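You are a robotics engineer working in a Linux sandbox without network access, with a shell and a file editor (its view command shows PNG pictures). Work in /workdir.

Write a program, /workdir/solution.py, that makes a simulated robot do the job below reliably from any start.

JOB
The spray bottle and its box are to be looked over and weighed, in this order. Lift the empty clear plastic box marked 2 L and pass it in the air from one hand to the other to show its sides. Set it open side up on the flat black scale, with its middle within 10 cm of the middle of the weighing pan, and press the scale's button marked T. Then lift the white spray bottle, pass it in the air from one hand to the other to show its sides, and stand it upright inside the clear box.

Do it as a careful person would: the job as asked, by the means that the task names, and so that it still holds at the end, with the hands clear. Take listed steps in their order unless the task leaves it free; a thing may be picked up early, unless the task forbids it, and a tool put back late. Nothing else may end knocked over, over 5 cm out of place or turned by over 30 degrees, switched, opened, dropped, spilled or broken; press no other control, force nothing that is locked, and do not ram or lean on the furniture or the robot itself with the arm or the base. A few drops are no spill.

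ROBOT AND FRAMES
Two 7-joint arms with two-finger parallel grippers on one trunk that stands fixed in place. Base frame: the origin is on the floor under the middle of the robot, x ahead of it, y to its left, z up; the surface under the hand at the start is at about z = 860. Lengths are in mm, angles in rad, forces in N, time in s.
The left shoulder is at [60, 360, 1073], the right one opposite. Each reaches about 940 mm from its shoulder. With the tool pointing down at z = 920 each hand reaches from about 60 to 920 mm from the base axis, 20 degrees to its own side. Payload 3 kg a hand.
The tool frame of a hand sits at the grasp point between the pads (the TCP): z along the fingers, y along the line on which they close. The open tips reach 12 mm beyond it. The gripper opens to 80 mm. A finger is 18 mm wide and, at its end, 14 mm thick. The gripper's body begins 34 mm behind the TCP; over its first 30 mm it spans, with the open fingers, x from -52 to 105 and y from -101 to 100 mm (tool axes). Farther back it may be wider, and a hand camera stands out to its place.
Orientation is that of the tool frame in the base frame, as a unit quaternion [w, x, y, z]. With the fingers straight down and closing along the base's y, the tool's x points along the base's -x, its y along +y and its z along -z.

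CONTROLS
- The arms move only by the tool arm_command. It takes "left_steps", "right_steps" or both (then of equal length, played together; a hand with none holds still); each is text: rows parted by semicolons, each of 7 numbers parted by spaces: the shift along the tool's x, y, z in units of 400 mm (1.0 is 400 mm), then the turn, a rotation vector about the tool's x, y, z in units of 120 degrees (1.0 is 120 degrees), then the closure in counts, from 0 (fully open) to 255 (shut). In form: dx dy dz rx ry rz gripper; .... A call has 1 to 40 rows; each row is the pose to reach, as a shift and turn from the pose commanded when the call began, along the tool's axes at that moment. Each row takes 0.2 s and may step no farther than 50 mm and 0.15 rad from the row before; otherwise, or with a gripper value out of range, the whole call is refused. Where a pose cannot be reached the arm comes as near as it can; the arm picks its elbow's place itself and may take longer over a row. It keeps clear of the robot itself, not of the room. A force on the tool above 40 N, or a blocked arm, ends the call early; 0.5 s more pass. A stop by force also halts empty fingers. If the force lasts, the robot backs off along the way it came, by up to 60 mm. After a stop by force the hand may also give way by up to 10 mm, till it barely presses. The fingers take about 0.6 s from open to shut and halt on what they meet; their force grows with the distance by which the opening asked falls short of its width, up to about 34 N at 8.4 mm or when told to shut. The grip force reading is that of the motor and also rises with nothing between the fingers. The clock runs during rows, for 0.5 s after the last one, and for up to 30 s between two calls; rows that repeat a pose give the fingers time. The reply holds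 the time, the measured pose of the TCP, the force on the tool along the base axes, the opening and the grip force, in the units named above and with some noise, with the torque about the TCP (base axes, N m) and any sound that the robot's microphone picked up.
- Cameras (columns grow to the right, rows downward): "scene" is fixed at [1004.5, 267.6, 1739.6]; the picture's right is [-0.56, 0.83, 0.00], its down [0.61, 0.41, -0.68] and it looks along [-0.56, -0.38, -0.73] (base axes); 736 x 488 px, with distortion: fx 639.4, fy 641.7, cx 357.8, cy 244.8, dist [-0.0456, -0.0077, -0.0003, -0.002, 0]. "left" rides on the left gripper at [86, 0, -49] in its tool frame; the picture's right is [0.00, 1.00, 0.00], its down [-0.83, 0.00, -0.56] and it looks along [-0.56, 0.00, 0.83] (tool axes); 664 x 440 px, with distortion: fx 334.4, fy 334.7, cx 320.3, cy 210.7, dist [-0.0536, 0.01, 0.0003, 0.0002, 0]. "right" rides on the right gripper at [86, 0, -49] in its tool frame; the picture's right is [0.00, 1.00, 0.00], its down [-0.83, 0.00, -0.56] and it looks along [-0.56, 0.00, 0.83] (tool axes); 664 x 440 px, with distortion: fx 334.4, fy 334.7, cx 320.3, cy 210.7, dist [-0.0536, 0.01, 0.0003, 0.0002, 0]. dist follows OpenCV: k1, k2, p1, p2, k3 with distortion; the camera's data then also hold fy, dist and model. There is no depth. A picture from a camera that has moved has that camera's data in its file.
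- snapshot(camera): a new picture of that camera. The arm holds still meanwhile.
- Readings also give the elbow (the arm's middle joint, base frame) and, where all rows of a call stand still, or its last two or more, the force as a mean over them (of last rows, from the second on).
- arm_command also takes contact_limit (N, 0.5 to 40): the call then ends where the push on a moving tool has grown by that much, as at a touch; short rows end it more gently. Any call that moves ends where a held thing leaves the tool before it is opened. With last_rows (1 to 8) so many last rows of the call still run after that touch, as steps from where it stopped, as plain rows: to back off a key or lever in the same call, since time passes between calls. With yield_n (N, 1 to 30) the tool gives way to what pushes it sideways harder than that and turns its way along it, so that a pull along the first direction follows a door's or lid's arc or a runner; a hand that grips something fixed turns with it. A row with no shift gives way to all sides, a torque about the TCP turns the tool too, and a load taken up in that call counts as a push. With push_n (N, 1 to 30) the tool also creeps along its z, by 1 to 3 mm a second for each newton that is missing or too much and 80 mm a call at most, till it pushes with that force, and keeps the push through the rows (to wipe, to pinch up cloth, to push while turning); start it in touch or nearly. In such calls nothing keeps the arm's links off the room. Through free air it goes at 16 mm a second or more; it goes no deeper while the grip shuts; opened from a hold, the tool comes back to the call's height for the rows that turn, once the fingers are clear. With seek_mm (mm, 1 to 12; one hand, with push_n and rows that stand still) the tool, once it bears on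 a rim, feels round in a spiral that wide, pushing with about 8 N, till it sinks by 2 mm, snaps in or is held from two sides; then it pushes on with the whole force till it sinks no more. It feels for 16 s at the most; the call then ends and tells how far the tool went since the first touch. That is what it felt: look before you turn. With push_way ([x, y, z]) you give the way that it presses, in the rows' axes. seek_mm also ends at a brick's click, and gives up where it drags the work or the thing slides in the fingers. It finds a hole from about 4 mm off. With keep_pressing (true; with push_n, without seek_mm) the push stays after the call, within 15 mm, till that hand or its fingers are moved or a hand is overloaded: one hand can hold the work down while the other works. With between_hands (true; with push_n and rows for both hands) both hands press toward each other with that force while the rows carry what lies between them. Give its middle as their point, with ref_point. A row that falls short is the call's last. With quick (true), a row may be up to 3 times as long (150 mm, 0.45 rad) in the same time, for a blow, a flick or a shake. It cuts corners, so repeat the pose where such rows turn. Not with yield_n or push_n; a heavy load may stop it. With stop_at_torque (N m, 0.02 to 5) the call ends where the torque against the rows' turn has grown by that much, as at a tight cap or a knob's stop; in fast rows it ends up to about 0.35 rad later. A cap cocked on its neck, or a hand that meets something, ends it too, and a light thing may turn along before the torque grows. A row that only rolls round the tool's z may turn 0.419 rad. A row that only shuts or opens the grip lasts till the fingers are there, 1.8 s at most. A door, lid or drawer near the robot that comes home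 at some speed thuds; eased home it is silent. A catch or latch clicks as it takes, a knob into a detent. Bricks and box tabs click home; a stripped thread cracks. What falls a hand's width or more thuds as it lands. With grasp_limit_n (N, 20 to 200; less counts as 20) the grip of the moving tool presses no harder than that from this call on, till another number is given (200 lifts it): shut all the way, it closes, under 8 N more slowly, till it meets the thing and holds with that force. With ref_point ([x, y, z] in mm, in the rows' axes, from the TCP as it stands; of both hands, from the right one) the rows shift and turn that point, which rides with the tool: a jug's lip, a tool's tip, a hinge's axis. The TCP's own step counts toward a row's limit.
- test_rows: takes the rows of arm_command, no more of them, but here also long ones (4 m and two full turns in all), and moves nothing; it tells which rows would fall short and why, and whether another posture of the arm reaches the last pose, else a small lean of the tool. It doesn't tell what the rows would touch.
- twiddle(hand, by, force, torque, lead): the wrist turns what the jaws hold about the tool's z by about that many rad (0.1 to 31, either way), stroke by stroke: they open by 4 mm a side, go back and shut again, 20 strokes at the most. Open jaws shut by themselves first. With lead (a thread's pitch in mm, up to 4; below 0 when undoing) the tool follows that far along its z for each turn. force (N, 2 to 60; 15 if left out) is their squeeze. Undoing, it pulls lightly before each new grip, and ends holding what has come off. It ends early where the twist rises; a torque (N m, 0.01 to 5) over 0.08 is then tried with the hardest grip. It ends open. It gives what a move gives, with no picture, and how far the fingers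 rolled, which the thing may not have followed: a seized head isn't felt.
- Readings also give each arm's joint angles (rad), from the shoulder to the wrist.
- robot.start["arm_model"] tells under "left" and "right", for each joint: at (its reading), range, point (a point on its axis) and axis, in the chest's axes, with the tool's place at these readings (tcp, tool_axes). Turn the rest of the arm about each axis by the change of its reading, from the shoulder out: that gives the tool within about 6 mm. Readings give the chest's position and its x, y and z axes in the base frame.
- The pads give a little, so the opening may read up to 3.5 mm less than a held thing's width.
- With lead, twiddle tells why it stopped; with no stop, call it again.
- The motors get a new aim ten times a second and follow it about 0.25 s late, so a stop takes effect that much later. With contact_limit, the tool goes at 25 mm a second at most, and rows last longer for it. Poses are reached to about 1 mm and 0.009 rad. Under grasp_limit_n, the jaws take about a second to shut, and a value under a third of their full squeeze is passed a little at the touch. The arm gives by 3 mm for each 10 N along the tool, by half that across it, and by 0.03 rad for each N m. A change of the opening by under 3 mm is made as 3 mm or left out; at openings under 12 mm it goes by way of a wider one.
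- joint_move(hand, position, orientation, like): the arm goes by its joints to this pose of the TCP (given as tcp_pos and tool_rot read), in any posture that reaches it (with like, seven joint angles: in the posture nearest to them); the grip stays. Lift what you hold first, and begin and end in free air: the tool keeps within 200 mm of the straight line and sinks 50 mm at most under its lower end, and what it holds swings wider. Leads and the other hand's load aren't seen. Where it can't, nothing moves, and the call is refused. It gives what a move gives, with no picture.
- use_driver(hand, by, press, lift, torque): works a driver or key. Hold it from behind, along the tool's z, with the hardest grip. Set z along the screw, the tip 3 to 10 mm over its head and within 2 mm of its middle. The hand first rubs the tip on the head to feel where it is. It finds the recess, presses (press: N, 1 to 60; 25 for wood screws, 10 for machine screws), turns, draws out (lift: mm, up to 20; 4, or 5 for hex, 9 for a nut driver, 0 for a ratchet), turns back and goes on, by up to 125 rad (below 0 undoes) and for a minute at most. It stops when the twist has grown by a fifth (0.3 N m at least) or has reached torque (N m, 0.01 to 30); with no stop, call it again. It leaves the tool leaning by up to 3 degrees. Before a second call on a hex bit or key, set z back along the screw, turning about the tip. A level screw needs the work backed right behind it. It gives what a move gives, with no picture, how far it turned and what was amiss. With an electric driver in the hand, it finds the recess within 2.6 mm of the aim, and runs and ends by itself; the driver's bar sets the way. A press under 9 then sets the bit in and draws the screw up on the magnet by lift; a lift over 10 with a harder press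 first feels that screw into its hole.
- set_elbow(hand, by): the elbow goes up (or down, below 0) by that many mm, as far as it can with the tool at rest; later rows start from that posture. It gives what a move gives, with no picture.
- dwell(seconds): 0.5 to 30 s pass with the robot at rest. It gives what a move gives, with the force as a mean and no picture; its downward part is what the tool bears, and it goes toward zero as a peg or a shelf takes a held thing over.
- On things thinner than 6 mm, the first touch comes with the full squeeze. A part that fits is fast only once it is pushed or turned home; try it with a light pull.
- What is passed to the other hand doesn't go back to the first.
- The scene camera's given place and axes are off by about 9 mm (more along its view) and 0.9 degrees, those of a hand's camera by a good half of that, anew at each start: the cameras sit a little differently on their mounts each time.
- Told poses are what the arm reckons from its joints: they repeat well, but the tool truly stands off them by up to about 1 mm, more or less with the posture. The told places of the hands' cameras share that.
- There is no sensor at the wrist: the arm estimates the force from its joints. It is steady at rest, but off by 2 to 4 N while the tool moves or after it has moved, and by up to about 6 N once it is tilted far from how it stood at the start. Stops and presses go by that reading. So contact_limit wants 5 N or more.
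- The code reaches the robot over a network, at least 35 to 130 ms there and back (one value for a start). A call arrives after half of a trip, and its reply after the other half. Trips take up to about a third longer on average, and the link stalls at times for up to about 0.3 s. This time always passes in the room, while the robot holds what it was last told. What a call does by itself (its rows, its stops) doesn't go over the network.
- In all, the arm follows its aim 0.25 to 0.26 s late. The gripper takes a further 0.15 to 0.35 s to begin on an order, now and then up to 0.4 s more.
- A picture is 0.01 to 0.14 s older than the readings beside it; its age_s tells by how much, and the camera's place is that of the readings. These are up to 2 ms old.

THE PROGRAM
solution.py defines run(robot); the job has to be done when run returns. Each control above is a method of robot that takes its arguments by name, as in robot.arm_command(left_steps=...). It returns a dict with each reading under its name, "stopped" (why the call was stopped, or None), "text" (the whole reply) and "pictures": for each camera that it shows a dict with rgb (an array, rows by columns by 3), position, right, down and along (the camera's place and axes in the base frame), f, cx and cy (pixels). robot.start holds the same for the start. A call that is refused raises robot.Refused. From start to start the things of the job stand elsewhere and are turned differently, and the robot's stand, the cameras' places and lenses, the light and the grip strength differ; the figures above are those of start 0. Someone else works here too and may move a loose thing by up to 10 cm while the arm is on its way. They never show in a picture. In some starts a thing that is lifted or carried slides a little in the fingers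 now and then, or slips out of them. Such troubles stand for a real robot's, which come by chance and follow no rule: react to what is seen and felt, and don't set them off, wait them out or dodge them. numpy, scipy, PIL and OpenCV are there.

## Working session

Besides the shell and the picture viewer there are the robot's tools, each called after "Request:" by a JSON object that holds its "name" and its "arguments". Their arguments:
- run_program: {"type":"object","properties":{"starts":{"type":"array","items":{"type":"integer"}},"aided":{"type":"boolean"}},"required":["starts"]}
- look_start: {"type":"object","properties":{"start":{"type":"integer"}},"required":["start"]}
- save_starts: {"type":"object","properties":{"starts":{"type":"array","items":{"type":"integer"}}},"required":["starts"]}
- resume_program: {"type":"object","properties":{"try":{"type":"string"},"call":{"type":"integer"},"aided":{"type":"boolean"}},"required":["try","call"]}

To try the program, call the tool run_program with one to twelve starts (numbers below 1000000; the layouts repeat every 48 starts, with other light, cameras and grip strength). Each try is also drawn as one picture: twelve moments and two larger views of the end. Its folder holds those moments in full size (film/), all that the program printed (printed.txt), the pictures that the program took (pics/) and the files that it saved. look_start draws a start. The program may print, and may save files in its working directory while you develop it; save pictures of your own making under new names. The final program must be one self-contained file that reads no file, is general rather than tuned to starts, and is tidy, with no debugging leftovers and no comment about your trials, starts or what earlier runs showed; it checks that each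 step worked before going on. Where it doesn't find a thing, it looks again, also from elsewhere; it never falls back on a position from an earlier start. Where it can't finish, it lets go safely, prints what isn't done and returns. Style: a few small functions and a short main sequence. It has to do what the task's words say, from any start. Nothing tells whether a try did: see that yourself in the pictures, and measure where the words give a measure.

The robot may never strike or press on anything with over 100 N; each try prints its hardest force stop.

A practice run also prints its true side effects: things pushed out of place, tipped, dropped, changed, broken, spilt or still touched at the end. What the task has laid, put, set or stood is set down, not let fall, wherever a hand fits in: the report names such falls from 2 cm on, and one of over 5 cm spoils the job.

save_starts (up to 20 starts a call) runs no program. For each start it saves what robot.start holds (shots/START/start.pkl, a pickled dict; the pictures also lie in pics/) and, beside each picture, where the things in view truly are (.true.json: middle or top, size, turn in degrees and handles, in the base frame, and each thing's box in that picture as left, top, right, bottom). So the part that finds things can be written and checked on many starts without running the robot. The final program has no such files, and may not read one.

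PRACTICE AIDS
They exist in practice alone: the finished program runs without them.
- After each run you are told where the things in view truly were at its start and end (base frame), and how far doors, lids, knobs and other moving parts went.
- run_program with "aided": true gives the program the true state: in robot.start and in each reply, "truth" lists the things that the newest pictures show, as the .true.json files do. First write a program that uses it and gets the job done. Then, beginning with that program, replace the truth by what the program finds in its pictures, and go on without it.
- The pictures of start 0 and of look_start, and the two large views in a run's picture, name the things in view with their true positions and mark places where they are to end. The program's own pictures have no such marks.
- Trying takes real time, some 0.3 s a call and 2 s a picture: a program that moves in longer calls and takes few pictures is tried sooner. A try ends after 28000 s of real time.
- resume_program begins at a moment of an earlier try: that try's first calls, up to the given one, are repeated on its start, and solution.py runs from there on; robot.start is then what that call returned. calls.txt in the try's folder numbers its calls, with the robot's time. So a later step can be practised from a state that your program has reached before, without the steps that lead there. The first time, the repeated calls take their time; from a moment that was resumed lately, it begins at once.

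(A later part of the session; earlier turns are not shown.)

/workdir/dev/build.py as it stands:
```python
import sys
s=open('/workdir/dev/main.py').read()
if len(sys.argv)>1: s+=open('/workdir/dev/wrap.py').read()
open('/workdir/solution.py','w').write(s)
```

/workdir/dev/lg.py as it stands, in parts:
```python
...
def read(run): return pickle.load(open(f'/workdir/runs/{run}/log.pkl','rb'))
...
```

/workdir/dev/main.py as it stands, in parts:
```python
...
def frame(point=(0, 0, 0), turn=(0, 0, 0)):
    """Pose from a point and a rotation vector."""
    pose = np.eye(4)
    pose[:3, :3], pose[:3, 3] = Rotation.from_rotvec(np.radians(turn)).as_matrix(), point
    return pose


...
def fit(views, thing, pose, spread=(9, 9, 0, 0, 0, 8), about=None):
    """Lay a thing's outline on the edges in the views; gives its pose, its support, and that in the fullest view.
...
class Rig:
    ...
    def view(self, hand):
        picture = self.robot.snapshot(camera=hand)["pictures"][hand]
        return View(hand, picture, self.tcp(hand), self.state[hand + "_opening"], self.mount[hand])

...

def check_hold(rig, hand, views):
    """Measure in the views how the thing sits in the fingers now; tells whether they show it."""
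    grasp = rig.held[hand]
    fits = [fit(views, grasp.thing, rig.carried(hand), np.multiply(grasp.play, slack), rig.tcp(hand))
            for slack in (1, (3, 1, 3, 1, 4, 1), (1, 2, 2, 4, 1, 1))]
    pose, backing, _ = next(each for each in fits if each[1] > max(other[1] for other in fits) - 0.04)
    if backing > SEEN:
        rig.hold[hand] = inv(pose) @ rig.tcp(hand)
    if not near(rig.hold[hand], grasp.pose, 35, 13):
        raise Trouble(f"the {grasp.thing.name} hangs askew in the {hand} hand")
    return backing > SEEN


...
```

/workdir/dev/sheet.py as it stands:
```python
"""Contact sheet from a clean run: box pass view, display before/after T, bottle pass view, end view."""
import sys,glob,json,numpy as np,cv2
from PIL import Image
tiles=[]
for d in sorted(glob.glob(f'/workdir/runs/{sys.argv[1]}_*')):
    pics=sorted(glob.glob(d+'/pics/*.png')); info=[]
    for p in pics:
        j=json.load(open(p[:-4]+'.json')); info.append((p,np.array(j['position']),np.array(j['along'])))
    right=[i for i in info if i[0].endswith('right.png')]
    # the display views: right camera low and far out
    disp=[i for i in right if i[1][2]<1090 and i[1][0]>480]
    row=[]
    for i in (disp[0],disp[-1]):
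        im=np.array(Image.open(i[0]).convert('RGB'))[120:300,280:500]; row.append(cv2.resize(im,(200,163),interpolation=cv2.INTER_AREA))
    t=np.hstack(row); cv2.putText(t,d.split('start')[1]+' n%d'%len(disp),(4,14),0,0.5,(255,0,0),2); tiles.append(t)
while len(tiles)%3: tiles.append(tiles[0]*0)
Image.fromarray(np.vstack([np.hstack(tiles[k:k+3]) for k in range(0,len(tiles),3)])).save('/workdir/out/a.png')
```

```bash
cd /workdir; python3 - <<'E'
p='/workdir/dev/main.py'; s=open(p).read()
old=s[s.index('def check_hold('):s.index('    pose, backing, _ = next(each')]
new='''def check_hold(rig, hand, views):
    """Measure in the views whether the thing sits as taken, has slid or has tipped; tells whether they show it."""
    grasp, tcp = rig.held[hand], rig.tcp(hand)
    guesses = (0, 1), (0, (3, 1, 3, 1, 4, 1)), (0, (1, 2, 2, 4, 1, 1)), (-24, (1, 2, 2, 4, 1, 1))
    fits = [fit(views, grasp.thing, tcp @ frame(turn=(tip, 0, 0)) @ inv(rig.hold[hand]),
                np.multiply(grasp.play, slack), tcp) for tip, slack in guesses]
'''
s=s.replace(old,new).replace("        rig.hold[hand] = inv(pose) @ rig.tcp(hand)\n","        rig.hold[hand] = inv(pose) @ tcp\n")
open(p,'w').write(s)
E
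sed -n '/^def check_hold/,/^def hold_at/p' dev/main.py
cat > dev/t25.py <<'E'
import sys,glob,types; sys.path.insert(0,'/workdir/dev')
import numpy as np, main as m, lg
from numpy.linalg import inv,norm
from multiprocessing import Pool
def job(run):
    out=[]
    for n,e in enumerate(lg.read(run)):
        fs=[f for f in e['fits'] if len(f[5])==2]
        if len(fs)<3: continue
        pose,tcp=fs[0][1],fs[0][5][1]; hold=inv(pose)@tcp
        gs=[m.BOX_END,m.BOX_SIDE] if fs[0][0]=='box' else [m.HEAD_FRONT,m.HEAD_BACK]
        g=min(gs,key=lambda g:norm(g.pose[:3,3]-hold[:3,3]))
        rig=types.SimpleNamespace(held={'h':g},hold={'h':hold},tcp=lambda h:tcp)
        try: r=m.check_hold(rig,'h',[lg.view(e)])
        except m.Trouble as why: r='ASKEW'
        old=next(f for f in fs[:3] if f[3]>max(o[3] for o in fs[:3])-.04)[2]
        new=tcp@inv(rig.hold['h'])
        out.append((run,n,fs[0][0],r,round(norm(new[:3,3]-old[:3,3]),1)))
    return out
runs=[f.split('/')[-2] for p in sys.argv[1:] for f in sorted(glob.glob(f'/workdir/runs/{p}*/log.pkl'))]
with Pool(4) as p: R=sum(p.map(job,runs),[])
print(len(R),'looks; differing or not True:',[r for r in R if r[3] is not True or r[4]>.5])
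E
OMP_NUM_THREADS=1 python3 dev/t25.py 047 032 033 024 042 040
```

```text
def check_hold(rig, hand, views):
    """Measure in the views whether the thing sits as taken, has slid or has tipped; tells whether they show it."""
    grasp, tcp = rig.held[hand], rig.tcp(hand)
    guesses = (0, 1), (0, (3, 1, 3, 1, 4, 1)), (0, (1, 2, 2, 4, 1, 1)), (-24, (1, 2, 2, 4, 1, 1))
    fits = [fit(views, grasp.thing, tcp @ frame(turn=(tip, 0, 0)) @ inv(rig.hold[hand]),
                np.multiply(grasp.play, slack), tcp) for tip, slack in guesses]
    pose, backing, _ = next(each for each in fits if each[1] > max(other[1] for other in fits) - 0.04)
    if backing > SEEN:
        rig.hold[hand] = inv(pose) @ tcp
    if not near(rig.hold[hand], grasp.pose, 35, 13):
        raise Trouble(f"the {grasp.thing.name} hangs askew in the {hand} hand")
    return backing > SEEN


def hold_at(rig, hand, pose, watch):
152 looks; differing or not True: [('047_start226', 18, 'box', np.True_, np.float64(0.0)), ('047_start226', 20, 'box', np.True_, np.float64(0.0)), ('047_start226', 29, 'bottle', np.True_, np.float64(0.0)), ('047_start226', 31, 'bottle', np.True_, np.float64(0.0)), ('047_start226', 51, 'bottle', np.True_, np.float64(0.0)), ('047_start226', 52, 'bottle', np.True_, np.float64(0.0)), ('047_start53', 18, 'box', 'ASKEW', np.float64(66.6)), ('047_start53', 23, 'box', np.True_, np.float64(0.0)), ('047_start53', 25, 'box', np.True_, np.float64(0.0)), ('047_start53', 34, 'bottle', np.True_, np.float64(0.0)), ('047_start53', 36, 'bottle', np.True_, np.float64(0.0)), ('047_start53', 37, 'bottle', np.True_, np.float64(0.0)), ('047_start65', 18, 'box', np.True_, np.float64(0.0)), ('047_start65', 20, 'box', np.True_, np.float64(0.0)), ('047_start65', 29, 'bottle', np.True_, np.float64(0.0)), ('047_start65',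 31, 'bottle', np.True_, np.float64(0.0)), ('047_start65', 32, 'bottle', np.True_, np.float64(0.0)), ('047_start75', 18, 'box', np.True_, np.float64(0.0)), ('047_start75', 23, 'box', np.True_, np.float64(0.0)), ('047_start75', 25, 'box', np.True_, np.float64(0.0)), ('047_start75', 31, 'box', np.True_, np.float64(0.0)), ('047_start75', 40, 'bottle', np.True_, np.float64(0.0)), ('047_start75', 52, 'bottle', np.True_, np.float64(0.0)), ('047_start75', 54, 'bottle', np.True_, np.float64(0.0)), ('047_start75', 67, 'bottle', np.True_, np.float64(0.0)), ('047_start75', 68, 'bottle', np.True_, np.float64(0.0)), ('047_start75', 75, 'bottle', np.True_, np.float64(0.0)), ('047_start75', 76, 'bottle', np.True_, np.float64(0.0)), ('047_start76', 18, 'box', np.True_, np.float64(0.0)), ('047_start76', 26, 'box', np.True_, np.float64(0.0)), ('047_start76', 35, 'bottle', np.True_, np.float64(0.0)), ('047_start76', 37, 'bottle', np.True_, np.float64(0.0)), ('047_start76', 38, 'bottle', np.True_, np.float64(0.0)), ('047_start79', 18, 'box', np.True_, np.float64(0.0)), ('047_start79', 20, 'box', np.True_, np.float64(0.0)), ('047_start79', 29, 'bottle', np.True_, np.float64(0.0)), ('047_start79', 36, 'box', np.True_, np.float64(0.0)), ('047_start79', 46, 'bottle', np.True_, np.float64(0.0)), ('047_start79', 47, 'bottle', np.True_, np.float64(0.0)), ('032_start10', 15, 'box', np.True_, np.float64(0.0)), ('032_start10', 17, 'box', np.True_, np.float64(0.0)), ('032_start10', 18, 'box', np.True_, np.float64(5.4)), ('032_start10', 25, 'bottle', np.True_, np.float64(0.0)), ('032_start10', 27, 'bottle', np.True_, np.float64(0.0)), ('032_start10', 28, 'bottle', np.True_, np.float64(0.0)), ('032_start16', 15, 'box', np.True_, np.float64(0.0)), ('032_start16', 17, 'box', np.True_, np.float64(0.0)), ('032_start16',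 24, 'bottle', np.True_, np.float64(0.0)), ('032_start16', 26, 'bottle', np.True_, np.float64(0.0)), ('032_start16', 27, 'bottle', np.True_, np.float64(0.0)), ('032_start24', 18, 'box', np.True_, np.float64(0.0)), ('032_start24', 20, 'box', np.True_, np.float64(0.0)), ('032_start24', 27, 'bottle', np.True_, np.float64(0.0)), ('032_start24', 29, 'bottle', np.True_, np.float64(0.0)), ('032_start24', 30, 'bottle', np.True_, np.float64(0.0)), ('032_start33', 15, 'box', np.True_, np.float64(0.0)), ('032_start33', 17, 'box', np.True_, np.float64(0.0)), ('032_start33', 18, 'box', np.True_, np.float64(0.0)), ('032_start33', 25, 'bottle', np.True_, np.float64(0.0)), ('032_start33', 27, 'bottle', np.True_, np.float64(0.0)), ('032_start33', 28, 'bottle', np.True_, np.float64(0.0)), ('032_start47', 15, 'box', np.True_, np.float64(0.0)), ('032_start47', 17, 'box', np.True_, np.float64(0.0)), ('032_start47', 24, 'bottle', np.True_, np.float64(0.0)), ('032_start47', 26, 'bottle', np.True_, np.float64(0.0)), ('032_start47', 27, 'bottle', np.True_, np.float64(0.0)), ('032_start6', 15, 'box', np.True_, np.float64(0.0)), ('032_start6', 17, 'box', np.True_, np.float64(0.0)), ('032_start6', 24, 'bottle', np.True_, np.float64(0.0)), ('032_start6', 26, 'bottle', np.True_, np.float64(0.0)), ('032_start6', 27, 'bottle', np.True_, np.float64(0.0)), ('033_start75', 18, 'box', np.True_, np.float64(0.0)), ('033_start75', 26, 'box', np.True_, np.float64(0.0)), ('033_start75', 27, 'box', np.True_, np.float64(0.0)), ('033_start75', 29, 'box', np.True_, np.float64(0.0)), ('033_start75', 34, 'box', np.True_, np.float64(0.0)), ('033_start75', 41, 'bottle', np.True_, np.float64(0.0)), ('033_start75', 45, 'bottle', np.True_, np.float64(0.0)), ('033_start75', 47, 'bottle', np.True_, np.float64(0.0)), ('033_start75',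 53, 'bottle', np.True_, np.float64(0.0)), ('033_start75', 54, 'bottle', np.True_, np.float64(0.0)), ('033_start75', 63, 'bottle', np.True_, np.float64(0.0)), ('033_start75', 64, 'bottle', np.True_, np.float64(0.0)), ('033_start76', 15, 'box', np.True_, np.float64(0.0)), ('033_start76', 23, 'box', np.True_, np.float64(0.0)), ('033_start76', 30, 'bottle', np.True_, np.float64(0.0)), ('033_start76', 32, 'bottle', np.True_, np.float64(0.0)), ('033_start76', 33, 'bottle', np.True_, np.float64(0.0)), ('033_start79', 15, 'box', np.True_, np.float64(0.0)), ('033_start79', 17, 'box', np.True_, np.float64(0.0)), ('033_start79', 24, 'bottle', np.True_, np.float64(0.0)), ('033_start79', 30, 'box', np.True_, np.float64(0.0)), ('033_start79', 38, 'bottle', np.True_, np.float64(0.0)), ('033_start79', 39, 'bottle', np.True_, np.float64(0.0)), ('024_start75', 15, 'box', np.True_, np.float64(0.0)), ('024_start75', 19, 'box', np.True_, np.float64(0.0)), ('024_start75', 21, 'box', np.True_, np.float64(0.0)), ('024_start75', 26, 'box', np.True_, np.float64(0.0)), ('024_start75', 33, 'bottle', np.True_, np.float64(0.0)), ('024_start75', 37, 'bottle', np.True_, np.float64(0.0)), ('024_start75', 39, 'bottle', np.True_, np.float64(0.0)), ('024_start75', 44, 'bottle', np.True_, np.float64(0.0)), ('024_start75', 45, 'bottle', np.True_, np.float64(0.0)), ('024_start75', 50, 'bottle', np.True_, np.float64(0.0)), ('024_start75', 51, 'bottle', np.True_, np.float64(0.0)), ('024_start76', 15, 'box', np.True_, np.float64(0.0)), ('024_start76', 23, 'box', np.True_, np.float64(0.0)), ('024_start76', 30, 'bottle', np.True_, np.float64(0.0)), ('024_start76', 32, 'bottle', np.True_, np.float64(0.0)), ('024_start76', 33, 'bottle', np.True_, np.float64(0.0)), ('024_start78', 15, 'box', np.True_, np.float64(0.0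)), ('024_start78', 19, 'box', np.True_, np.float64(0.0)), ('024_start78', 21, 'box', np.True_, np.float64(0.0)), ('024_start78', 26, 'box', np.True_, np.float64(0.0)), ('024_start78', 33, 'bottle', np.True_, np.float64(0.0)), ('024_start78', 37, 'bottle', np.True_, np.float64(0.0)), ('024_start78', 39, 'bottle', np.True_, np.float64(0.0)), ('024_start78', 44, 'bottle', np.True_, np.float64(0.0)), ('024_start78', 45, 'bottle', np.True_, np.float64(0.0)), ('024_start78', 50, 'bottle', np.True_, np.float64(0.0)), ('024_start78', 51, 'bottle', np.True_, np.float64(0.0)), ('024_start79', 15, 'box', np.True_, np.float64(0.0)), ('024_start79', 17, 'box', np.True_, np.float64(0.0)), ('024_start79', 18, 'box', np.True_, np.float64(0.0)), ('024_start79', 25, 'bottle', np.True_, np.float64(0.0)), ('024_start79', 31, 'box', np.True_, np.float64(0.0)), ('024_start80', 15, 'box', np.True_, np.float64(0.0)), ('024_start80', 17, 'box', np.True_, np.float64(0.0)), ('024_start81', 15, 'box', np.True_, np.float64(0.0)), ('024_start81', 17, 'box', np.True_, np.float64(0.0)), ('024_start81', 22, 'box', np.True_, np.float64(0.0)), ('024_start81', 27, 'box', np.True_, np.float64(0.0)), ('024_start81', 32, 'box', np.True_, np.float64(0.0)), ('024_start81', 37, 'box', np.True_, np.float64(0.0)), ('024_start81', 42, 'box', np.True_, np.float64(0.0)), ('024_start81', 47, 'box', np.True_, np.float64(0.0)), ('024_start81', 52, 'box', np.True_, np.float64(0.0)), ('024_start82', 15, 'box', np.True_, np.float64(0.0)), ('024_start82', 17, 'box', np.True_, np.float64(0.0)), ('024_start82', 18, 'box', np.True_, np.float64(0.0)), ('024_start82', 25, 'bottle', np.True_, np.float64(0.0)), ('024_start82', 27, 'bottle', np.True_, np.float64(0.0)), ('024_start82', 28, 'bottle', np.True_, np.float64(0.0)), ('024_start82',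 29, 'bottle', np.True_, np.float64(0.0)), ('024_start82', 30, 'bottle', np.True_, np.float64(0.0)), ('042_start226', 0, 'bottle', np.True_, np.float64(0.0)), ('042_start226', 9, 'bottle', np.True_, np.float64(0.0)), ('042_start226', 11, 'bottle', np.True_, np.float64(0.0)), ('042_start226', 12, 'bottle', np.True_, np.float64(0.0)), ('040_start226', 0, 'bottle', np.True_, np.float64(0.0)), ('040_start226', 2, 'bottle', np.True_, np.float64(0.0)), ('040_start226', 3, 'bottle', np.True_, np.float64(0.0))]
```

```bash
cd /workdir; cp dev/main.py dev/main_v12.py; python3 dev/build.py; cmp solution.py dev/main_v12.py && md5sum solution.py; awk 'length>120' solution.py; wc -l solution.py; python3 -c "import solution" && echo ok
```

```text
905462344c7197b4b886e8a21fcdde93  solution.py
840 solution.py
ok
```

Request:
{"name": "run_program", "arguments": {"starts": [237,239,240,241,242,243,244,245,246,247,248,249]}}

```text
start 237: the program ran to its end; ended at 235 s after 115 calls; force stops 0; side effects: none; picture: runs/048_start237/film.png
truly, at the start (base frame, mm): finished parts box middle [425.0, 103.0, 901.0], turned 103.0 degrees; bench scale pan top [733.0, -100.0, 878.0], turned -90.0 degrees; bench scale tare button middle [629.0, -155.0, 879.0], slid to -0.0 (shut 0.0, open 2.0); spray bottle middle [444.0, -282.0, 995.0], turned 156.0 degrees; tray top [425.0, 103.0, 864.0], turned 103.0 degrees; spray bottle trigger middle [478.0, -297.0, 1085.0], turned to -0.0 degrees (shut 0.0, open 20.0); printed peg middle [620.0, 205.0, 875.0], turned -90.0 degrees; thick printed peg middle [605.0, 155.0, 875.0], turned -90.0 degrees; print head middle [841.0, -401.0, 1080.0], slid to 90.0 (shut 0.0, open 100.0); printed hook middle [701.0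, 171.0, 864.0], turned -65.0 degrees; printed hook middle [631.0, 84.0, 864.0], turned -140.0 degrees; index card middle [630.0, 335.0, 861.0], turned -94.0 degrees; printed test cube middle [710.0, 65.0, 870.0], turned -75.0 degrees; printed base plate middle [735.0, 315.0, 866.0], turned -86.0 degrees; printer spool middle [908.0, -400.0, 1138.0], turned to -0.0 degrees (shut 0.0, open 360.0); printer file button middle [702.0, -394.0, 889.0], slid to -0.0 (shut 0.0, open 2.0)
truly, at the end (base frame, mm): finished parts box middle [739.0, -67.0, 919.0], turned 126.0 degrees; bench scale tare button middle [629.0, -155.0, 879.0], slid to -0.0 (shut 0.0, open 2.0); spray bottle middle [729.0, -52.0, 1017.0], turned 134.0 degrees; tray top [739.0, -67.0, 882.0], turned 126.0 degrees
truly, parts that move: bench scale tare button slides from 0 (shut) to 2 (open) mm: -0 at the start, -0 to 2 on the way, -0 at the end; spray bottle trigger turns from 0 (shut) to 20 (open) degrees: -0 at the start, -0 to -0 on the way, -0 at the end; print head slides from 0 (shut) to 100 (open) mm: 90 at the start, 90 to 90 on the way, 90 at the end; printer spool turns from 0 (shut) to 360 (open) degrees: -0 at the start, -0 to -0 on the way, -0 at the end; printer file button slides from 0 (shut) to 2 (open) mm: -0 at the start, -0 to -0 on the way, -0 at the end; printer heat button slides from 0 (shut) to 2 (open) mm: -0 at the start, -0 to -0 on the way, -0 at the end; printer print button slides from 0 (shut) to 2 (open) mm: -0 at the start, -0 to -0 on the way, -0 at the end; print bed slides from -32 (shut) to 32 (open) mm: 0 at the start, 0 to 0 on the way, 0 at the end
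Done: the bottle stands in the tared box on the scale.

start 239: the program ran to its end; ended at 233 s after 109 calls; force stops 0; side effects: none; picture: runs/048_start239/film.png
truly, at the start (base frame, mm): finished parts box middle [418.0, 280.0, 901.0], turned -177.0 degrees; bench scale pan top [733.0, -150.0, 878.0], turned -90.0 degrees; bench scale tare button middle [629.0, -205.0, 879.0], slid to -0.0 (shut 0.0, open 2.0); spray bottle middle [365.0, 83.0, 995.0], turned -39.0 degrees; tray top [418.0, 280.0, 864.0], turned -177.0 degrees; spray bottle trigger middle [337.0, 106.0, 1085.0], turned to -0.0 degrees (shut 0.0, open 20.0); print head middle [841.0, -451.0, 1080.0], slid to 90.0 (shut 0.0, open 100.0); filament scrap middle [633.0, -278.0, 861.0], turned -60.0 degrees; printer spool middle [908.0, -450.0, 1138.0], turned to -0.0 degrees (shut 0.0, open 360.0); bench scale middle [715.0, -150.0, 869.0], turned -90.0 degrees; printer file button middle [702.0, -444.0, 889.0], slid to -0.0 (shut 0.0, open 2.0); filament scrap middle [809.0, -252.0, 861.0], turned 20.0 degrees; print bed middle [820.0, -450.0, 933.0], slid to 0.0 (shut -32.0, open 32.0); printer carriage middle [840.0, -433.0, 923.0], slid to 0.0 (shut -55.0, open 30.0); printer heat button middle [702.0, -476.0, 889.0], slid to -0.0 (shut 0.0, open 2.0); small filament printer middle [829.0, -450.0, 1030.0], turned -90.0 degrees
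truly, at the end (base frame, mm): finished parts box middle [738.0, -117.0, 919.0], turned -53.0 degrees; bench scale pan top [733.0, -150.0, 878.0], turned -90.0 degrees; bench scale tare button middle [629.0, -205.0, 879.0], slid to -0.0 (shut 0.0, open 2.0); spray bottle middle [724.0, -101.0, 1017.0], turned 134.0 degrees; tray top [738.0, -117.0, 882.0], turned -53.0 degrees; spray bottle trigger middle [750.0, -127.0, 1107.0], turned to -0.0 degrees (shut 0.0, open 20.0)
truly, parts that move: bench scale tare button slides from 0 (shut) to 2 (open) mm: -0 at the start, -0 to 2 on the way, -0 at the end; spray bottle trigger turns from 0 (shut) to 20 (open) degrees: -0 at the start, -0 to -0 on the way, -0 at the end; print head slides from 0 (shut) to 100 (open) mm: 90 at the start, 90 to 90 on the way, 90 at the end; printer spool turns from 0 (shut) to 360 (open) degrees: -0 at the start, -0 to -0 on the way, -0 at the end; printer file button slides from 0 (shut) to 2 (open) mm: -0 at the start, -0 to -0 on the way, -0 at the end; print bed slides from -32 (shut) to 32 (open) mm: 0 at the start, 0 to 0 on the way, 0 at the end; printer carriage slides from -55 (shut) to 30 (open) mm: 0 at the start, 0 to 0 on the way, 0 at the end; printer heat button slides from 0 (shut) to 2 (open) mm: -0 at the start, -0 to -0 on the way, -0 at the end
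Done: the bottle stands in the tared box on the scale.

start 240: the program ran to its end; ended at 234 s after 109 calls; force stops 0; side effects: none; picture: runs/048_start240/film.png
truly, at the start (base frame, mm): finished parts box middle [484.0, 124.0, 901.0], turned -10.0 degrees; bench scale pan top [783.0, -200.0, 878.0], turned -90.0 degrees; bench scale tare button middle [679.0, -255.0, 879.0], slid to -0.0 (shut 0.0, open 2.0); spray bottle middle [437.0, -200.0, 995.0], turned 166.0 degrees; tray top [484.0, 124.0, 864.0], turned -10.0 degrees; spray bottle trigger middle [473.0, -209.0, 1085.0], turned to -0.0 degrees (shut 0.0, open 20.0); thick printed peg middle [655.0, 55.0, 875.0], turned -90.0 degrees; printed peg middle [670.0, 105.0, 875.0], turned -90.0 degrees; filament scrap middle [683.0, -328.0, 861.0], turned -60.0 degrees; printed hook middle [681.0, -16.0, 864.0], turned -140.0 degrees; index card middle [680.0, 235.0, 861.0], turned -94.0 degrees; printed hook middle [751.0, 71.0, 864.0], turned -65.0 degrees; printer file button middle [752.0, -494.0, 889.0], slid to -0.0 (shut 0.0, open 2.0); print head middle [891.0, -502.0, 1080.0], slid to 90.0 (shut 0.0, open 100.0); printer heat button middle [752.0, -526.0, 889.0], slid to -0.0 (shut 0.0, open 2.0); printed test cube middle [760.0, -35.0, 870.0], turned -75.0 degrees
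truly, at the end (base frame, mm): finished parts box middle [788.0, -167.0, 919.0], turned 126.0 degrees; bench scale pan top [783.0, -200.0, 878.0], turned -90.0 degrees; bench scale tare button middle [679.0, -255.0, 879.0], slid to -0.0 (shut 0.0, open 2.0); spray bottle middle [774.0, -153.0, 1017.0], turned 134.0 degrees; tray top [788.0, -167.0, 882.0], turned 126.0 degrees; spray bottle trigger middle [800.0, -180.0, 1107.0], turned to -0.0 degrees (shut 0.0, open 20.0)
truly, parts that move: bench scale tare button slides from 0 (shut) to 2 (open) mm: -0 at the start, -0 to 2 on the way, -0 at the end; spray bottle trigger turns from 0 (shut) to 20 (open) degrees: -0 at the start, -0 to -0 on the way, -0 at the end; printer file button slides from 0 (shut) to 2 (open) mm: -0 at the start, -0 to -0 on the way, -0 at the end; print head slides from 0 (shut) to 100 (open) mm: 90 at the start, 90 to 90 on the way, 90 at the end; printer heat button slides from 0 (shut) to 2 (open) mm: -0 at the start, -0 to -0 on the way, -0 at the end; printer spool turns from 0 (shut) to 360 (open) degrees: -0 at the start, -0 to -0 on the way, -0 at the end; printer power switch turns from -11 (shut) to 11 (open) degrees: -11 at the start, -11 to -11 on the way, -11 at the end; print bed slides from -32 (shut) to 32 (open) mm: 0 at the start, 0 to 0 on the way, 0 at the end
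Done: the bottle stands in the tared box on the scale.

start 241: the program ran to its end; ended at 223 s after 109 calls; force stops 0; side effects: none; picture: runs/048_start241/film.png
truly, at the start (base frame, mm): finished parts box middle [492.0, 172.0, 901.0], turned 65.0 degrees; bench scale pan top [783.0, -100.0, 878.0], turned -90.0 degrees; bench scale tare button middle [679.0, -155.0, 879.0], slid to -0.0 (shut 0.0, open 2.0); spray bottle middle [559.0, -164.0, 995.0], turned -78.0 degrees; tray top [492.0, 172.0, 864.0], turned 65.0 degrees; spray bottle trigger middle [552.0, -128.0, 1085.0], turned to -0.0 degrees (shut 0.0, open 20.0); filament scrap middle [683.0, -228.0, 861.0], turned -60.0 degrees; thick printed peg middle [655.0, 155.0, 875.0], turned -90.0 degrees; printed peg middle [670.0, 205.0, 875.0], turned -90.0 degrees; printer file button middle [752.0, -394.0, 889.0], slid to -0.0 (shut 0.0, open 2.0); print head middle [891.0, -401.0, 1080.0], slid to 90.0 (shut 0.0, open 100.0); printer heat button middle [752.0, -426.0, 889.0], slid to -0.0 (shut 0.0, open 2.0); printed hook middle [681.0, 84.0, 864.0], turned -140.0 degrees; index card middle [680.0, 335.0, 861.0], turned -94.0 degrees; bench scale middle [765.0, -100.0, 869.0], turned -90.0 degrees; printer print button middle [752.0, -458.0, 889.0], slid to -0.0 (shut 0.0, open 2.0)
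truly, at the end (base frame, mm): finished parts box middle [788.0, -68.0, 919.0], turned 126.0 degrees; bench scale pan top [783.0, -100.0, 878.0], turned -90.0 degrees; bench scale tare button middle [679.0, -155.0, 879.0], slid to -0.0 (shut 0.0, open 2.0); spray bottle middle [781.0, -53.0, 1017.0], turned 134.0 degrees; tray top [788.0, -68.0, 882.0], turned 126.0 degrees
truly, parts that move: bench scale tare button slides from 0 (shut) to 2 (open) mm: -0 at the start, -0 to 2 on the way, -0 at the end; spray bottle trigger turns from 0 (shut) to 20 (open) degrees: -0 at the start, -0 to -0 on the way, -0 at the end; printer file button slides from 0 (shut) to 2 (open) mm: -0 at the start, -0 to -0 on the way, -0 at the end; print head slides from 0 (shut) to 100 (open) mm: 90 at the start, 90 to 90 on the way, 90 at the end; printer heat button slides from 0 (shut) to 2 (open) mm: -0 at the start, -0 to -0 on the way, -0 at the end; printer print button slides from 0 (shut) to 2 (open) mm: -0 at the start, -0 to -0 on the way, -0 at the end; print bed slides from -32 (shut) to 32 (open) mm: 0 at the start, 0 to 0 on the way, 0 at the end; printer power switch turns from -11 (shut) to 11 (open) degrees: -11 at the start, -11 to -11 on the way, -11 at the end
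Done: the bottle stands in the tared box on the scale.

start 242: the program ran to its end; ended at 229 s after 108 calls; force stops 0; side effects: none; picture: runs/048_start242/film.png
truly, at the start (base frame, mm): finished parts box middle [521.0, 216.0, 901.0], turned 85.0 degrees; bench scale pan top [783.0, -150.0, 878.0], turned -90.0 degrees; bench scale tare button middle [679.0, -205.0, 879.0], slid to -0.0 (shut 0.0, open 2.0); spray bottle middle [492.0, -66.0, 995.0], turned -33.0 degrees; tray top [521.0, 216.0, 864.0], turned 85.0 degrees; spray bottle trigger middle [461.0, -46.0, 1085.0], turned to -0.0 degrees (shut 0.0, open 20.0); printed peg middle [670.0, 155.0, 875.0], turned -90.0 degrees; thick printed peg middle [655.0, 105.0, 875.0], turned -90.0 degrees; index card middle [680.0, 285.0, 861.0], turned -94.0 degrees; printed base plate middle [785.0, 265.0, 866.0], turned -86.0 degrees; printed hook middle [751.0, 121.0, 864.0], turned -65.0 degrees; printed hook middle [681.0, 34.0, 864.0], turned -140.0 degrees; printed test cube middle [760.0, 15.0, 870.0], turned -75.0 degrees; index card middle [685.0, 435.0, 861.0], turned -87.0 degrees; mug middle [950.0, 240.0, 907.0], turned -60.0 degrees; index card middle [790.0, 430.0, 861.0], turned -97.0 degrees
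truly, at the end (base frame, mm): finished parts box middle [788.0, -118.0, 919.0], turned 126.0 degrees; bench scale pan top [783.0, -150.0, 878.0], turned -90.0 degrees; bench scale tare button middle [679.0, -205.0, 879.0], slid to -0.0 (shut 0.0, open 2.0); spray bottle middle [777.0, -102.0, 1017.0], turned 134.0 degrees; tray top [788.0, -118.0, 882.0], turned 126.0 degrees
truly, parts that move: bench scale tare button slides from 0 (shut) to 2 (open) mm: -0 at the start, -0 to 2 on the way, -0 at the end; spray bottle trigger turns from 0 (shut) to 20 (open) degrees: -0 at the start, -0 to -0 on the way, -0 at the end; printer file button slides from 0 (shut) to 2 (open) mm: -0 at the start, -0 to -0 on the way, -0 at the end; print head slides from 0 (shut) to 100 (open) mm: 90 at the start, 90 to 90 on the way, 90 at the end; printer spool turns from 0 (shut) to 360 (open) degrees: -0 at the start, -0 to -0 on the way, -0 at the end; printer power switch turns from -11 (shut) to 11 (open) degrees: -11 at the start, -11 to -11 on the way, -11 at the end; printer print button slides from 0 (shut) to 2 (open) mm: -0 at the start, -0 to -0 on the way, -0 at the end; printer heat button slides from 0 (shut) to 2 (open) mm: -0 at the start, -0 to -0 on the way, -0 at the end
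Done: the bottle stands in the tared box on the scale.

start 243: the program ran to its end; ended at 225 s after 111 calls; force stops 0; side effects: none; picture: runs/048_start243/film.png
truly, at the start (base frame, mm): finished parts box middle [450.0, 278.0, 901.0], turned -80.0 degrees; bench scale pan top [733.0, -150.0, 878.0], turned -90.0 degrees; bench scale tare button middle [629.0, -205.0, 879.0], slid to -0.0 (shut 0.0, open 2.0); spray bottle middle [413.0, -261.0, 995.0], turned -170.0 degrees; tray top [450.0, 278.0, 864.0], turned -80.0 degrees; spray bottle trigger middle [449.0, -254.0, 1085.0], turned to -0.0 degrees (shut 0.0, open 20.0); filament scrap middle [633.0, -278.0, 861.0], turned -60.0 degrees; bench scale middle [715.0, -150.0, 869.0], turned -90.0 degrees; thick printed peg middle [605.0, 105.0, 875.0], turned -90.0 degrees; printed peg middle [620.0, 155.0, 875.0], turned -90.0 degrees; print head middle [841.0, -452.0, 1080.0], slid to 90.0 (shut 0.0, open 100.0); filament scrap middle [809.0, -252.0, 861.0], turned 20.0 degrees; index card middle [630.0, 285.0, 861.0], turned -94.0 degrees; printer file button middle [702.0, -444.0, 889.0], slid to -0.0 (shut 0.0, open 2.0); printed hook middle [631.0, 34.0, 864.0], turned -140.0 degrees; printed test cube middle [710.0, 15.0, 870.0], turned -75.0 degrees
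truly, at the end (base frame, mm): finished parts box middle [740.0, -120.0, 919.0], turned -54.0 degrees; bench scale pan top [733.0, -150.0, 878.0], turned -90.0 degrees; bench scale tare button middle [629.0, -205.0, 879.0], slid to -0.0 (shut 0.0, open 2.0); spray bottle middle [728.0, -107.0, 1017.0], turned 134.0 degrees; tray top [740.0, -120.0, 882.0], turned -54.0 degrees; spray bottle trigger middle [753.0, -133.0, 1107.0], turned to -0.0 degrees (shut 0.0, open 20.0)
truly, parts that move: bench scale tare button slides from 0 (shut) to 2 (open) mm: -0 at the start, -0 to 2 on the way, -0 at the end; spray bottle trigger turns from 0 (shut) to 20 (open) degrees: -0 at the start, -0 to -0 on the way, -0 at the end; print head slides from 0 (shut) to 100 (open) mm: 90 at the start, 90 to 90 on the way, 90 at the end; printer file button slides from 0 (shut) to 2 (open) mm: -0 at the start, -0 to -0 on the way, -0 at the end; printer heat button slides from 0 (shut) to 2 (open) mm: -0 at the start, -0 to -0 on the way, -0 at the end; print bed slides from -32 (shut) to 32 (open) mm: 0 at the start, 0 to 0 on the way, 0 at the end; printer spool turns from 0 (shut) to 360 (open) degrees: -0 at the start, -0 to -0 on the way, -0 at the end; printer power switch turns from -11 (shut) to 11 (open) degrees: -11 at the start, -11 to -11 on the way, -11 at the end
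Done: the bottle stands in the tared box on the scale.

start 244: the program ran to its end; ended at 218 s after 109 calls; force stops 0; side effects: none; picture: runs/048_start244/film.png
truly, at the start (base frame, mm): finished parts box middle [538.0, 1.0, 901.0], turned -99.0 degrees; bench scale pan top [833.0, -150.0, 878.0], turned -90.0 degrees; bench scale tare button middle [729.0, -205.0, 879.0], slid to -0.0 (shut 0.0, open 2.0); spray bottle middle [535.0, -225.0, 995.0], turned 56.0 degrees; tray top [538.0, 1.0, 864.0], turned -99.0 degrees; spray bottle trigger middle [514.0, -256.0, 1085.0], turned to -0.0 degrees (shut 0.0, open 20.0); thick printed peg middle [705.0, 105.0, 875.0], turned -90.0 degrees; printed peg middle [720.0, 155.0, 875.0], turned -90.0 degrees; printed hook middle [731.0, 34.0, 864.0], turned -140.0 degrees; printed hook middle [801.0, 121.0, 864.0], turned -65.0 degrees; index card middle [730.0, 285.0, 861.0], turned -94.0 degrees; printed test cube middle [810.0, 15.0, 870.0], turned -75.0 degrees; filament scrap middle [733.0, -278.0, 861.0], turned -60.0 degrees; printed base plate middle [835.0, 265.0, 866.0], turned -86.0 degrees; printer file button middle [802.0, -444.0, 889.0], slid to -0.0 (shut 0.0, open 2.0); bench scale middle [815.0, -150.0, 869.0], turned -90.0 degrees
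truly, at the end (base frame, mm): finished parts box middle [839.0, -117.0, 919.0], turned -54.0 degrees; bench scale pan top [833.0, -150.0, 878.0], turned -90.0 degrees; bench scale tare button middle [729.0, -205.0, 879.0], slid to -0.0 (shut 0.0, open 2.0); spray bottle middle [828.0, -104.0, 1017.0], turned 134.0 degrees; tray top [839.0, -117.0, 882.0], turned -54.0 degrees
truly, parts that move: bench scale tare button slides from 0 (shut) to 2 (open) mm: -0 at the start, -0 to 2 on the way, -0 at the end; spray bottle trigger turns from 0 (shut) to 20 (open) degrees: -0 at the start, -0 to -0 on the way, -0 at the end; printer file button slides from 0 (shut) to 2 (open) mm: -0 at the start, -0 to -0 on the way, -0 at the end; print head slides from 0 (shut) to 100 (open) mm: 90 at the start, 90 to 90 on the way, 90 at the end; printer heat button slides from 0 (shut) to 2 (open) mm: -0 at the start, -0 to -0 on the way, -0 at the end; print bed slides from -32 (shut) to 32 (open) mm: 0 at the start, 0 to 0 on the way, 0 at the end; printer power switch turns from -11 (shut) to 11 (open) degrees: -11 at the start, -11 to -11 on the way, -11 at the end; printer print button slides from 0 (shut) to 2 (open) mm: -0 at the start, -0 to -0 on the way, -0 at the end
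Done: the bottle stands in the tared box on the scale.

start 245: the program ran to its end; ended at 292 s after 155 calls; force stops 0; side effects: none; picture: runs/048_start245/film.png
truly, at the start (base frame, mm): finished parts box middle [475.0, 127.0, 901.0], turned -63.0 degrees; bench scale pan top [783.0, -150.0, 878.0], turned -90.0 degrees; bench scale tare button middle [679.0, -205.0, 879.0], slid to -0.0 (shut 0.0, open 2.0); spray bottle middle [529.0, -299.0, 995.0], turned -92.0 degrees; tray top [475.0, 127.0, 864.0], turned -63.0 degrees; spray bottle trigger middle [531.0, -262.0, 1085.0], turned to -0.0 degrees (shut 0.0, open 20.0); printed peg middle [670.0, 155.0, 875.0], turned -90.0 degrees; thick printed peg middle [655.0, 105.0, 875.0], turned -90.0 degrees; index card middle [680.0, 285.0, 861.0], turned -94.0 degrees; printed hook middle [751.0, 121.0, 864.0], turned -65.0 degrees; printed hook middle [681.0, 34.0, 864.0], turned -140.0 degrees; printed base plate middle [785.0, 265.0, 866.0], turned -86.0 degrees; filament scrap middle [683.0, -278.0, 861.0], turned -60.0 degrees; index card middle [685.0, 435.0, 861.0], turned -87.0 degrees; printed test cube middle [760.0, 15.0, 870.0], turned -75.0 degrees; printer file button middle [752.0, -444.0, 889.0], slid to -0.0 (shut 0.0, open 2.0)
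truly, at the end (base frame, mm): finished parts box middle [791.0, -113.0, 919.0], turned -54.0 degrees; bench scale tare button middle [679.0, -205.0, 879.0], slid to -0.0 (shut 0.0, open 2.0); spray bottle middle [782.0, -99.0, 1017.0], turned 133.0 degrees; tray top [791.0, -113.0, 882.0], turned -54.0 degrees
truly, parts that move: bench scale tare button slides from 0 (shut) to 2 (open) mm: -0 at the start, -0 to 2 on the way, -0 at the end; spray bottle trigger turns from 0 (shut) to 20 (open) degrees: -0 at the start, -0 to -0 on the way, -0 at the end; printer file button slides from 0 (shut) to 2 (open) mm: -0 at the start, -0 to -0 on the way, -0 at the end; printer heat button slides from 0 (shut) to 2 (open) mm: -0 at the start, -0 to -0 on the way, -0 at the end; print head slides from 0 (shut) to 100 (open) mm: 90 at the start, 90 to 90 on the way, 90 at the end; printer print button slides from 0 (shut) to 2 (open) mm: -0 at the start, -0 to -0 on the way, -0 at the end; printer spool turns from 0 (shut) to 360 (open) degrees: -0 at the start, -0 to -0 on the way, -0 at the end; printer power switch turns from -11 (shut) to 11 (open) degrees: -11 at the start, -11 to -11 on the way, -11 at the end
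The bottle slid in the right hand and is taken anew.
Trouble while trying to pass the bottle from the right hand to the left: the bottle slipped out of the right hand
The bottle slid in the right hand and is taken anew.
Done: the bottle stands in the tared box on the scale.

start 246: the program ran to its end; ended at 258 s after 125 calls; force stops 0; side effects: none; picture: runs/048_start246/film.png
truly, at the start (base frame, mm): finished parts box middle [453.0, -48.0, 901.0], turned 91.0 degrees; bench scale pan top [733.0, -150.0, 878.0], turned -90.0 degrees; bench scale tare button middle [629.0, -205.0, 879.0], slid to -0.0 (shut 0.0, open 2.0); spray bottle middle [378.0, -325.0, 995.0], turned -180.0 degrees; tray top [453.0, -48.0, 864.0], turned 91.0 degrees; spray bottle trigger middle [415.0, -325.0, 1085.0], turned to -0.0 degrees (shut 0.0, open 20.0); thick printed peg middle [605.0, 105.0, 875.0], turned -90.0 degrees; printed hook middle [631.0, 34.0, 864.0], turned -140.0 degrees; printed peg middle [620.0, 155.0, 875.0], turned -90.0 degrees; printed test cube middle [710.0, 15.0, 870.0], turned -75.0 degrees; print head middle [841.0, -451.0, 1080.0], slid to 90.0 (shut 0.0, open 100.0); printed hook middle [701.0, 121.0, 864.0], turned -65.0 degrees; printer file button middle [702.0, -444.0, 889.0], slid to -0.0 (shut 0.0, open 2.0); printer heat button middle [702.0, -476.0, 889.0], slid to -0.0 (shut 0.0, open 2.0); printer print button middle [702.0, -508.0, 889.0], slid to -0.0 (shut 0.0, open 2.0); printer power switch middle [701.0, -548.0, 888.0], turned to -11.0 degrees (shut -11.0, open 11.0)
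truly, at the end (base frame, mm): finished parts box middle [740.0, -118.0, 919.0], turned 125.0 degrees; bench scale pan top [733.0, -150.0, 878.0], turned -90.0 degrees; bench scale tare button middle [629.0, -205.0, 879.0], slid to -0.0 (shut 0.0, open 2.0); spray bottle middle [726.0, -105.0, 1017.0], turned 134.0 degrees; tray top [740.0, -118.0, 882.0], turned 125.0 degrees; spray bottle trigger middle [752.0, -132.0, 1107.0], turned to -0.0 degrees (shut 0.0, open 20.0)
truly, parts that move: bench scale tare button slides from 0 (shut) to 2 (open) mm: -0 at the start, -0 to 2 on the way, -0 at the end; spray bottle trigger turns from 0 (shut) to 20 (open) degrees: -0 at the start, -0 to -0 on the way, -0 at the end; print head slides from 0 (shut) to 100 (open) mm: 90 at the start, 90 to 90 on the way, 90 at the end; printer file button slides from 0 (shut) to 2 (open) mm: -0 at the start, -0 to -0 on the way, -0 at the end; printer heat button slides from 0 (shut) to 2 (open) mm: -0 at the start, -0 to -0 on the way, -0 at the end; printer print button slides from 0 (shut) to 2 (open) mm: -0 at the start, -0 to -0 on the way, -0 at the end; printer power switch turns from -11 (shut) to 11 (open) degrees: -11 at the start, -11 to -11 on the way, -11 at the end; print bed slides from -32 (shut) to 32 (open) mm: 0 at the start, 0 to 0 on the way, 0 at the end
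Trouble while trying to stand the bottle out of the way to the scale: the bottle slipped out of the right hand
Done: the bottle stands in the tared box on the scale.

start 247: the program ran to its end; ended at 225 s after 108 calls; force stops 0; side effects: none; picture: runs/048_start247/film.png
truly, at the start (base frame, mm): finished parts box middle [442.0, 250.0, 901.0], turned -13.0 degrees; bench scale pan top [733.0, -150.0, 878.0], turned -90.0 degrees; bench scale tare button middle [629.0, -205.0, 879.0], slid to -0.0 (shut 0.0, open 2.0); spray bottle middle [564.0, -312.0, 995.0], turned -82.0 degrees; tray top [442.0, 250.0, 864.0], turned -13.0 degrees; spray bottle trigger middle [559.0, -275.0, 1085.0], turned to -0.0 degrees (shut 0.0, open 20.0); printed peg middle [620.0, 155.0, 875.0], turned -90.0 degrees; thick printed peg middle [605.0, 105.0, 875.0], turned -90.0 degrees; index card middle [630.0, 285.0, 861.0], turned -94.0 degrees; printed hook middle [701.0, 121.0, 864.0], turned -65.0 degrees; printed base plate middle [735.0, 265.0, 866.0], turned -86.0 degrees; printed hook middle [631.0, 34.0, 864.0], turned -140.0 degrees; filament scrap middle [633.0, -278.0, 861.0], turned -60.0 degrees; print head middle [841.0, -452.0, 1080.0], slid to 90.0 (shut 0.0, open 100.0); index card middle [635.0, 435.0, 861.0], turned -87.0 degrees; printed test cube middle [710.0, 15.0, 870.0], turned -75.0 degrees
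truly, at the end (base frame, mm): finished parts box middle [736.0, -116.0, 919.0], turned 126.0 degrees; bench scale pan top [733.0, -150.0, 878.0], turned -90.0 degrees; bench scale tare button middle [629.0, -205.0, 879.0], slid to -0.0 (shut 0.0, open 2.0); spray bottle middle [725.0, -98.0, 1017.0], turned 135.0 degrees; tray top [736.0, -116.0, 882.0], turned 126.0 degrees; spray bottle trigger middle [751.0, -124.0, 1107.0], turned to -0.0 degrees (shut 0.0, open 20.0)
truly, parts that move: bench scale tare button slides from 0 (shut) to 2 (open) mm: -0 at the start, -0 to 2 on the way, -0 at the end; spray bottle trigger turns from 0 (shut) to 20 (open) degrees: -0 at the start, -0 to -0 on the way, -0 at the end; print head slides from 0 (shut) to 100 (open) mm: 90 at the start, 90 to 90 on the way, 90 at the end; printer spool turns from 0 (shut) to 360 (open) degrees: -0 at the start, -0 to -0 on the way, -0 at the end; printer heat button slides from 0 (shut) to 2 (open) mm: -0 at the start, -0 to -0 on the way, -0 at the end; printer file button slides from 0 (shut) to 2 (open) mm: -0 at the start, -0 to -0 on the way, -0 at the end; print bed slides from -32 (shut) to 32 (open) mm: 0 at the start, 0 to 0 on the way, 0 at the end; printer print button slides from 0 (shut) to 2 (open) mm: -0 at the start, -0 to -0 on the way, -0 at the end
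Done: the bottle stands in the tared box on the scale.

start 248: the program ran to its end; ended at 230 s after 108 calls; force stops 0; side effects: none; picture: runs/048_start248/film.png
truly, at the start (base frame, mm): finished parts box middle [473.0, 191.0, 901.0], turned 173.0 degrees; bench scale pan top [783.0, -100.0, 878.0], turned -90.0 degrees; bench scale tare button middle [679.0, -155.0, 879.0], slid to -0.0 (shut 0.0, open 2.0); spray bottle middle [567.0, 8.0, 995.0], turned 2.0 degrees; tray top [473.0, 191.0, 864.0], turned 173.0 degrees; spray bottle trigger middle [530.0, 7.0, 1085.0], turned to -0.0 degrees (shut 0.0, open 20.0); filament scrap middle [683.0, -228.0, 861.0], turned -60.0 degrees; printer file button middle [752.0, -394.0, 889.0], slid to -0.0 (shut 0.0, open 2.0); print head middle [891.0, -402.0, 1080.0], slid to 90.0 (shut 0.0, open 100.0); printer heat button middle [752.0, -426.0, 889.0], slid to -0.0 (shut 0.0, open 2.0); bench scale middle [765.0, -100.0, 869.0], turned -90.0 degrees; thick printed peg middle [655.0, 155.0, 875.0], turned -90.0 degrees; printed peg middle [670.0, 205.0, 875.0], turned -90.0 degrees; printer print button middle [752.0, -458.0, 889.0], slid to -0.0 (shut 0.0, open 2.0); index card middle [680.0, 335.0, 861.0], turned -94.0 degrees; print bed middle [870.0, -400.0, 933.0], slid to 0.0 (shut -32.0, open 32.0)
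truly, at the end (base frame, mm): finished parts box middle [789.0, -66.0, 919.0], turned -55.0 degrees; bench scale tare button middle [679.0, -155.0, 879.0], slid to -0.0 (shut 0.0, open 2.0); spray bottle middle [778.0, -53.0, 1017.0], turned 133.0 degrees; tray top [789.0, -66.0, 882.0], turned -55.0 degrees
truly, parts that move: bench scale tare button slides from 0 (shut) to 2 (open) mm: -0 at the start, -0 to 2 on the way, -0 at the end; spray bottle trigger turns from 0 (shut) to 20 (open) degrees: -0 at the start, -0 to -0 on the way, -0 at the end; printer file button slides from 0 (shut) to 2 (open) mm: -0 at the start, -0 to -0 on the way, -0 at the end; print head slides from 0 (shut) to 100 (open) mm: 90 at the start, 90 to 90 on the way, 90 at the end; printer heat button slides from 0 (shut) to 2 (open) mm: -0 at the start, -0 to -0 on the way, -0 at the end; printer print button slides from 0 (shut) to 2 (open) mm: -0 at the start, -0 to -0 on the way, -0 at the end; print bed slides from -32 (shut) to 32 (open) mm: 0 at the start, 0 to 0 on the way, 0 at the end; printer spool turns from 0 (shut) to 360 (open) degrees: -0 at the start, -0 to -0 on the way, -0 at the end
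Done: the bottle stands in the tared box on the scale.

start 249: the program ran to its end; ended at 227 s after 108 calls; force stops 0; side effects: none; picture: runs/048_start249/film.png
truly, at the start (base frame, mm): finished parts box middle [545.0, 81.0, 901.0], turned 71.0 degrees; bench scale pan top [833.0, -150.0, 878.0], turned -90.0 degrees; bench scale tare button middle [729.0, -205.0, 879.0], slid to -0.0 (shut 0.0, open 2.0); spray bottle middle [459.0, -155.0, 995.0], turned -70.0 degrees; tray top [545.0, 81.0, 864.0], turned 71.0 degrees; filament scrap middle [733.0, -278.0, 861.0], turned -60.0 degrees; printer file button middle [802.0, -444.0, 889.0], slid to -0.0 (shut 0.0, open 2.0); thick printed peg middle [705.0, 105.0, 875.0], turned -90.0 degrees; printer heat button middle [802.0, -476.0, 889.0], slid to -0.0 (shut 0.0, open 2.0); printed peg middle [720.0, 155.0, 875.0], turned -90.0 degrees; print head middle [941.0, -451.0, 1080.0], slid to 90.0 (shut 0.0, open 100.0); printer print button middle [802.0, -508.0, 889.0], slid to -0.0 (shut 0.0, open 2.0); printed hook middle [731.0, 34.0, 864.0], turned -140.0 degrees; printer power switch middle [801.0, -548.0, 888.0], turned to -11.0 degrees (shut -11.0, open 11.0); bench scale middle [815.0, -150.0, 869.0], turned -90.0 degrees
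truly, at the end (base frame, mm): finished parts box middle [838.0, -114.0, 919.0], turned 126.0 degrees; bench scale pan top [833.0, -150.0, 878.0], turned -90.0 degrees; bench scale tare button middle [729.0, -205.0, 879.0], slid to -0.0 (shut 0.0, open 2.0); spray bottle middle [823.0, -99.0, 1017.0], turned 135.0 degrees; tray top [838.0, -114.0, 882.0], turned 126.0 degrees
truly, parts that move: bench scale tare button slides from 0 (shut) to 2 (open) mm: -0 at the start, -0 to 2 on the way, -0 at the end; printer file button slides from 0 (shut) to 2 (open) mm: -0 at the start, -0 to -0 on the way, -0 at the end; printer heat button slides from 0 (shut) to 2 (open) mm: -0 at the start, -0 to -0 on the way, -0 at the end; print head slides from 0 (shut) to 100 (open) mm: 90 at the start, 90 to 90 on the way, 90 at the end; printer print button slides from 0 (shut) to 2 (open) mm: -0 at the start, -0 to -0 on the way, -0 at the end; printer power switch turns from -11 (shut) to 11 (open) degrees: -11 at the start, -11 to -11 on the way, -11 at the end; spray bottle trigger turns from 0 (shut) to 20 (open) degrees: -0 at the start, -0 to -0 on the way, -0 at the end; print bed slides from -32 (shut) to 32 (open) mm: 0 at the start, 0 to 0 on the way, 0 at the end
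Done: the bottle stands in the tared box on the scale.
```

```bash
cd /workdir; md5sum solution.py; python3 dev/sheet.py 048; for s in 245 246; do cat runs/048_start$s/printed.txt; done
```

```text
905462344c7197b4b886e8a21fcdde93  solution.py
The bottle slid in the right hand and is taken anew.
Trouble while trying to pass the bottle from the right hand to the left: the bottle slipped out of the right hand
The bottle slid in the right hand and is taken anew.
Done: the bottle stands in the tared box on the scale.
Trouble while trying to stand the bottle out of the way to the scale: the bottle slipped out of the right hand
Done: the bottle stands in the tared box on the scale.
```

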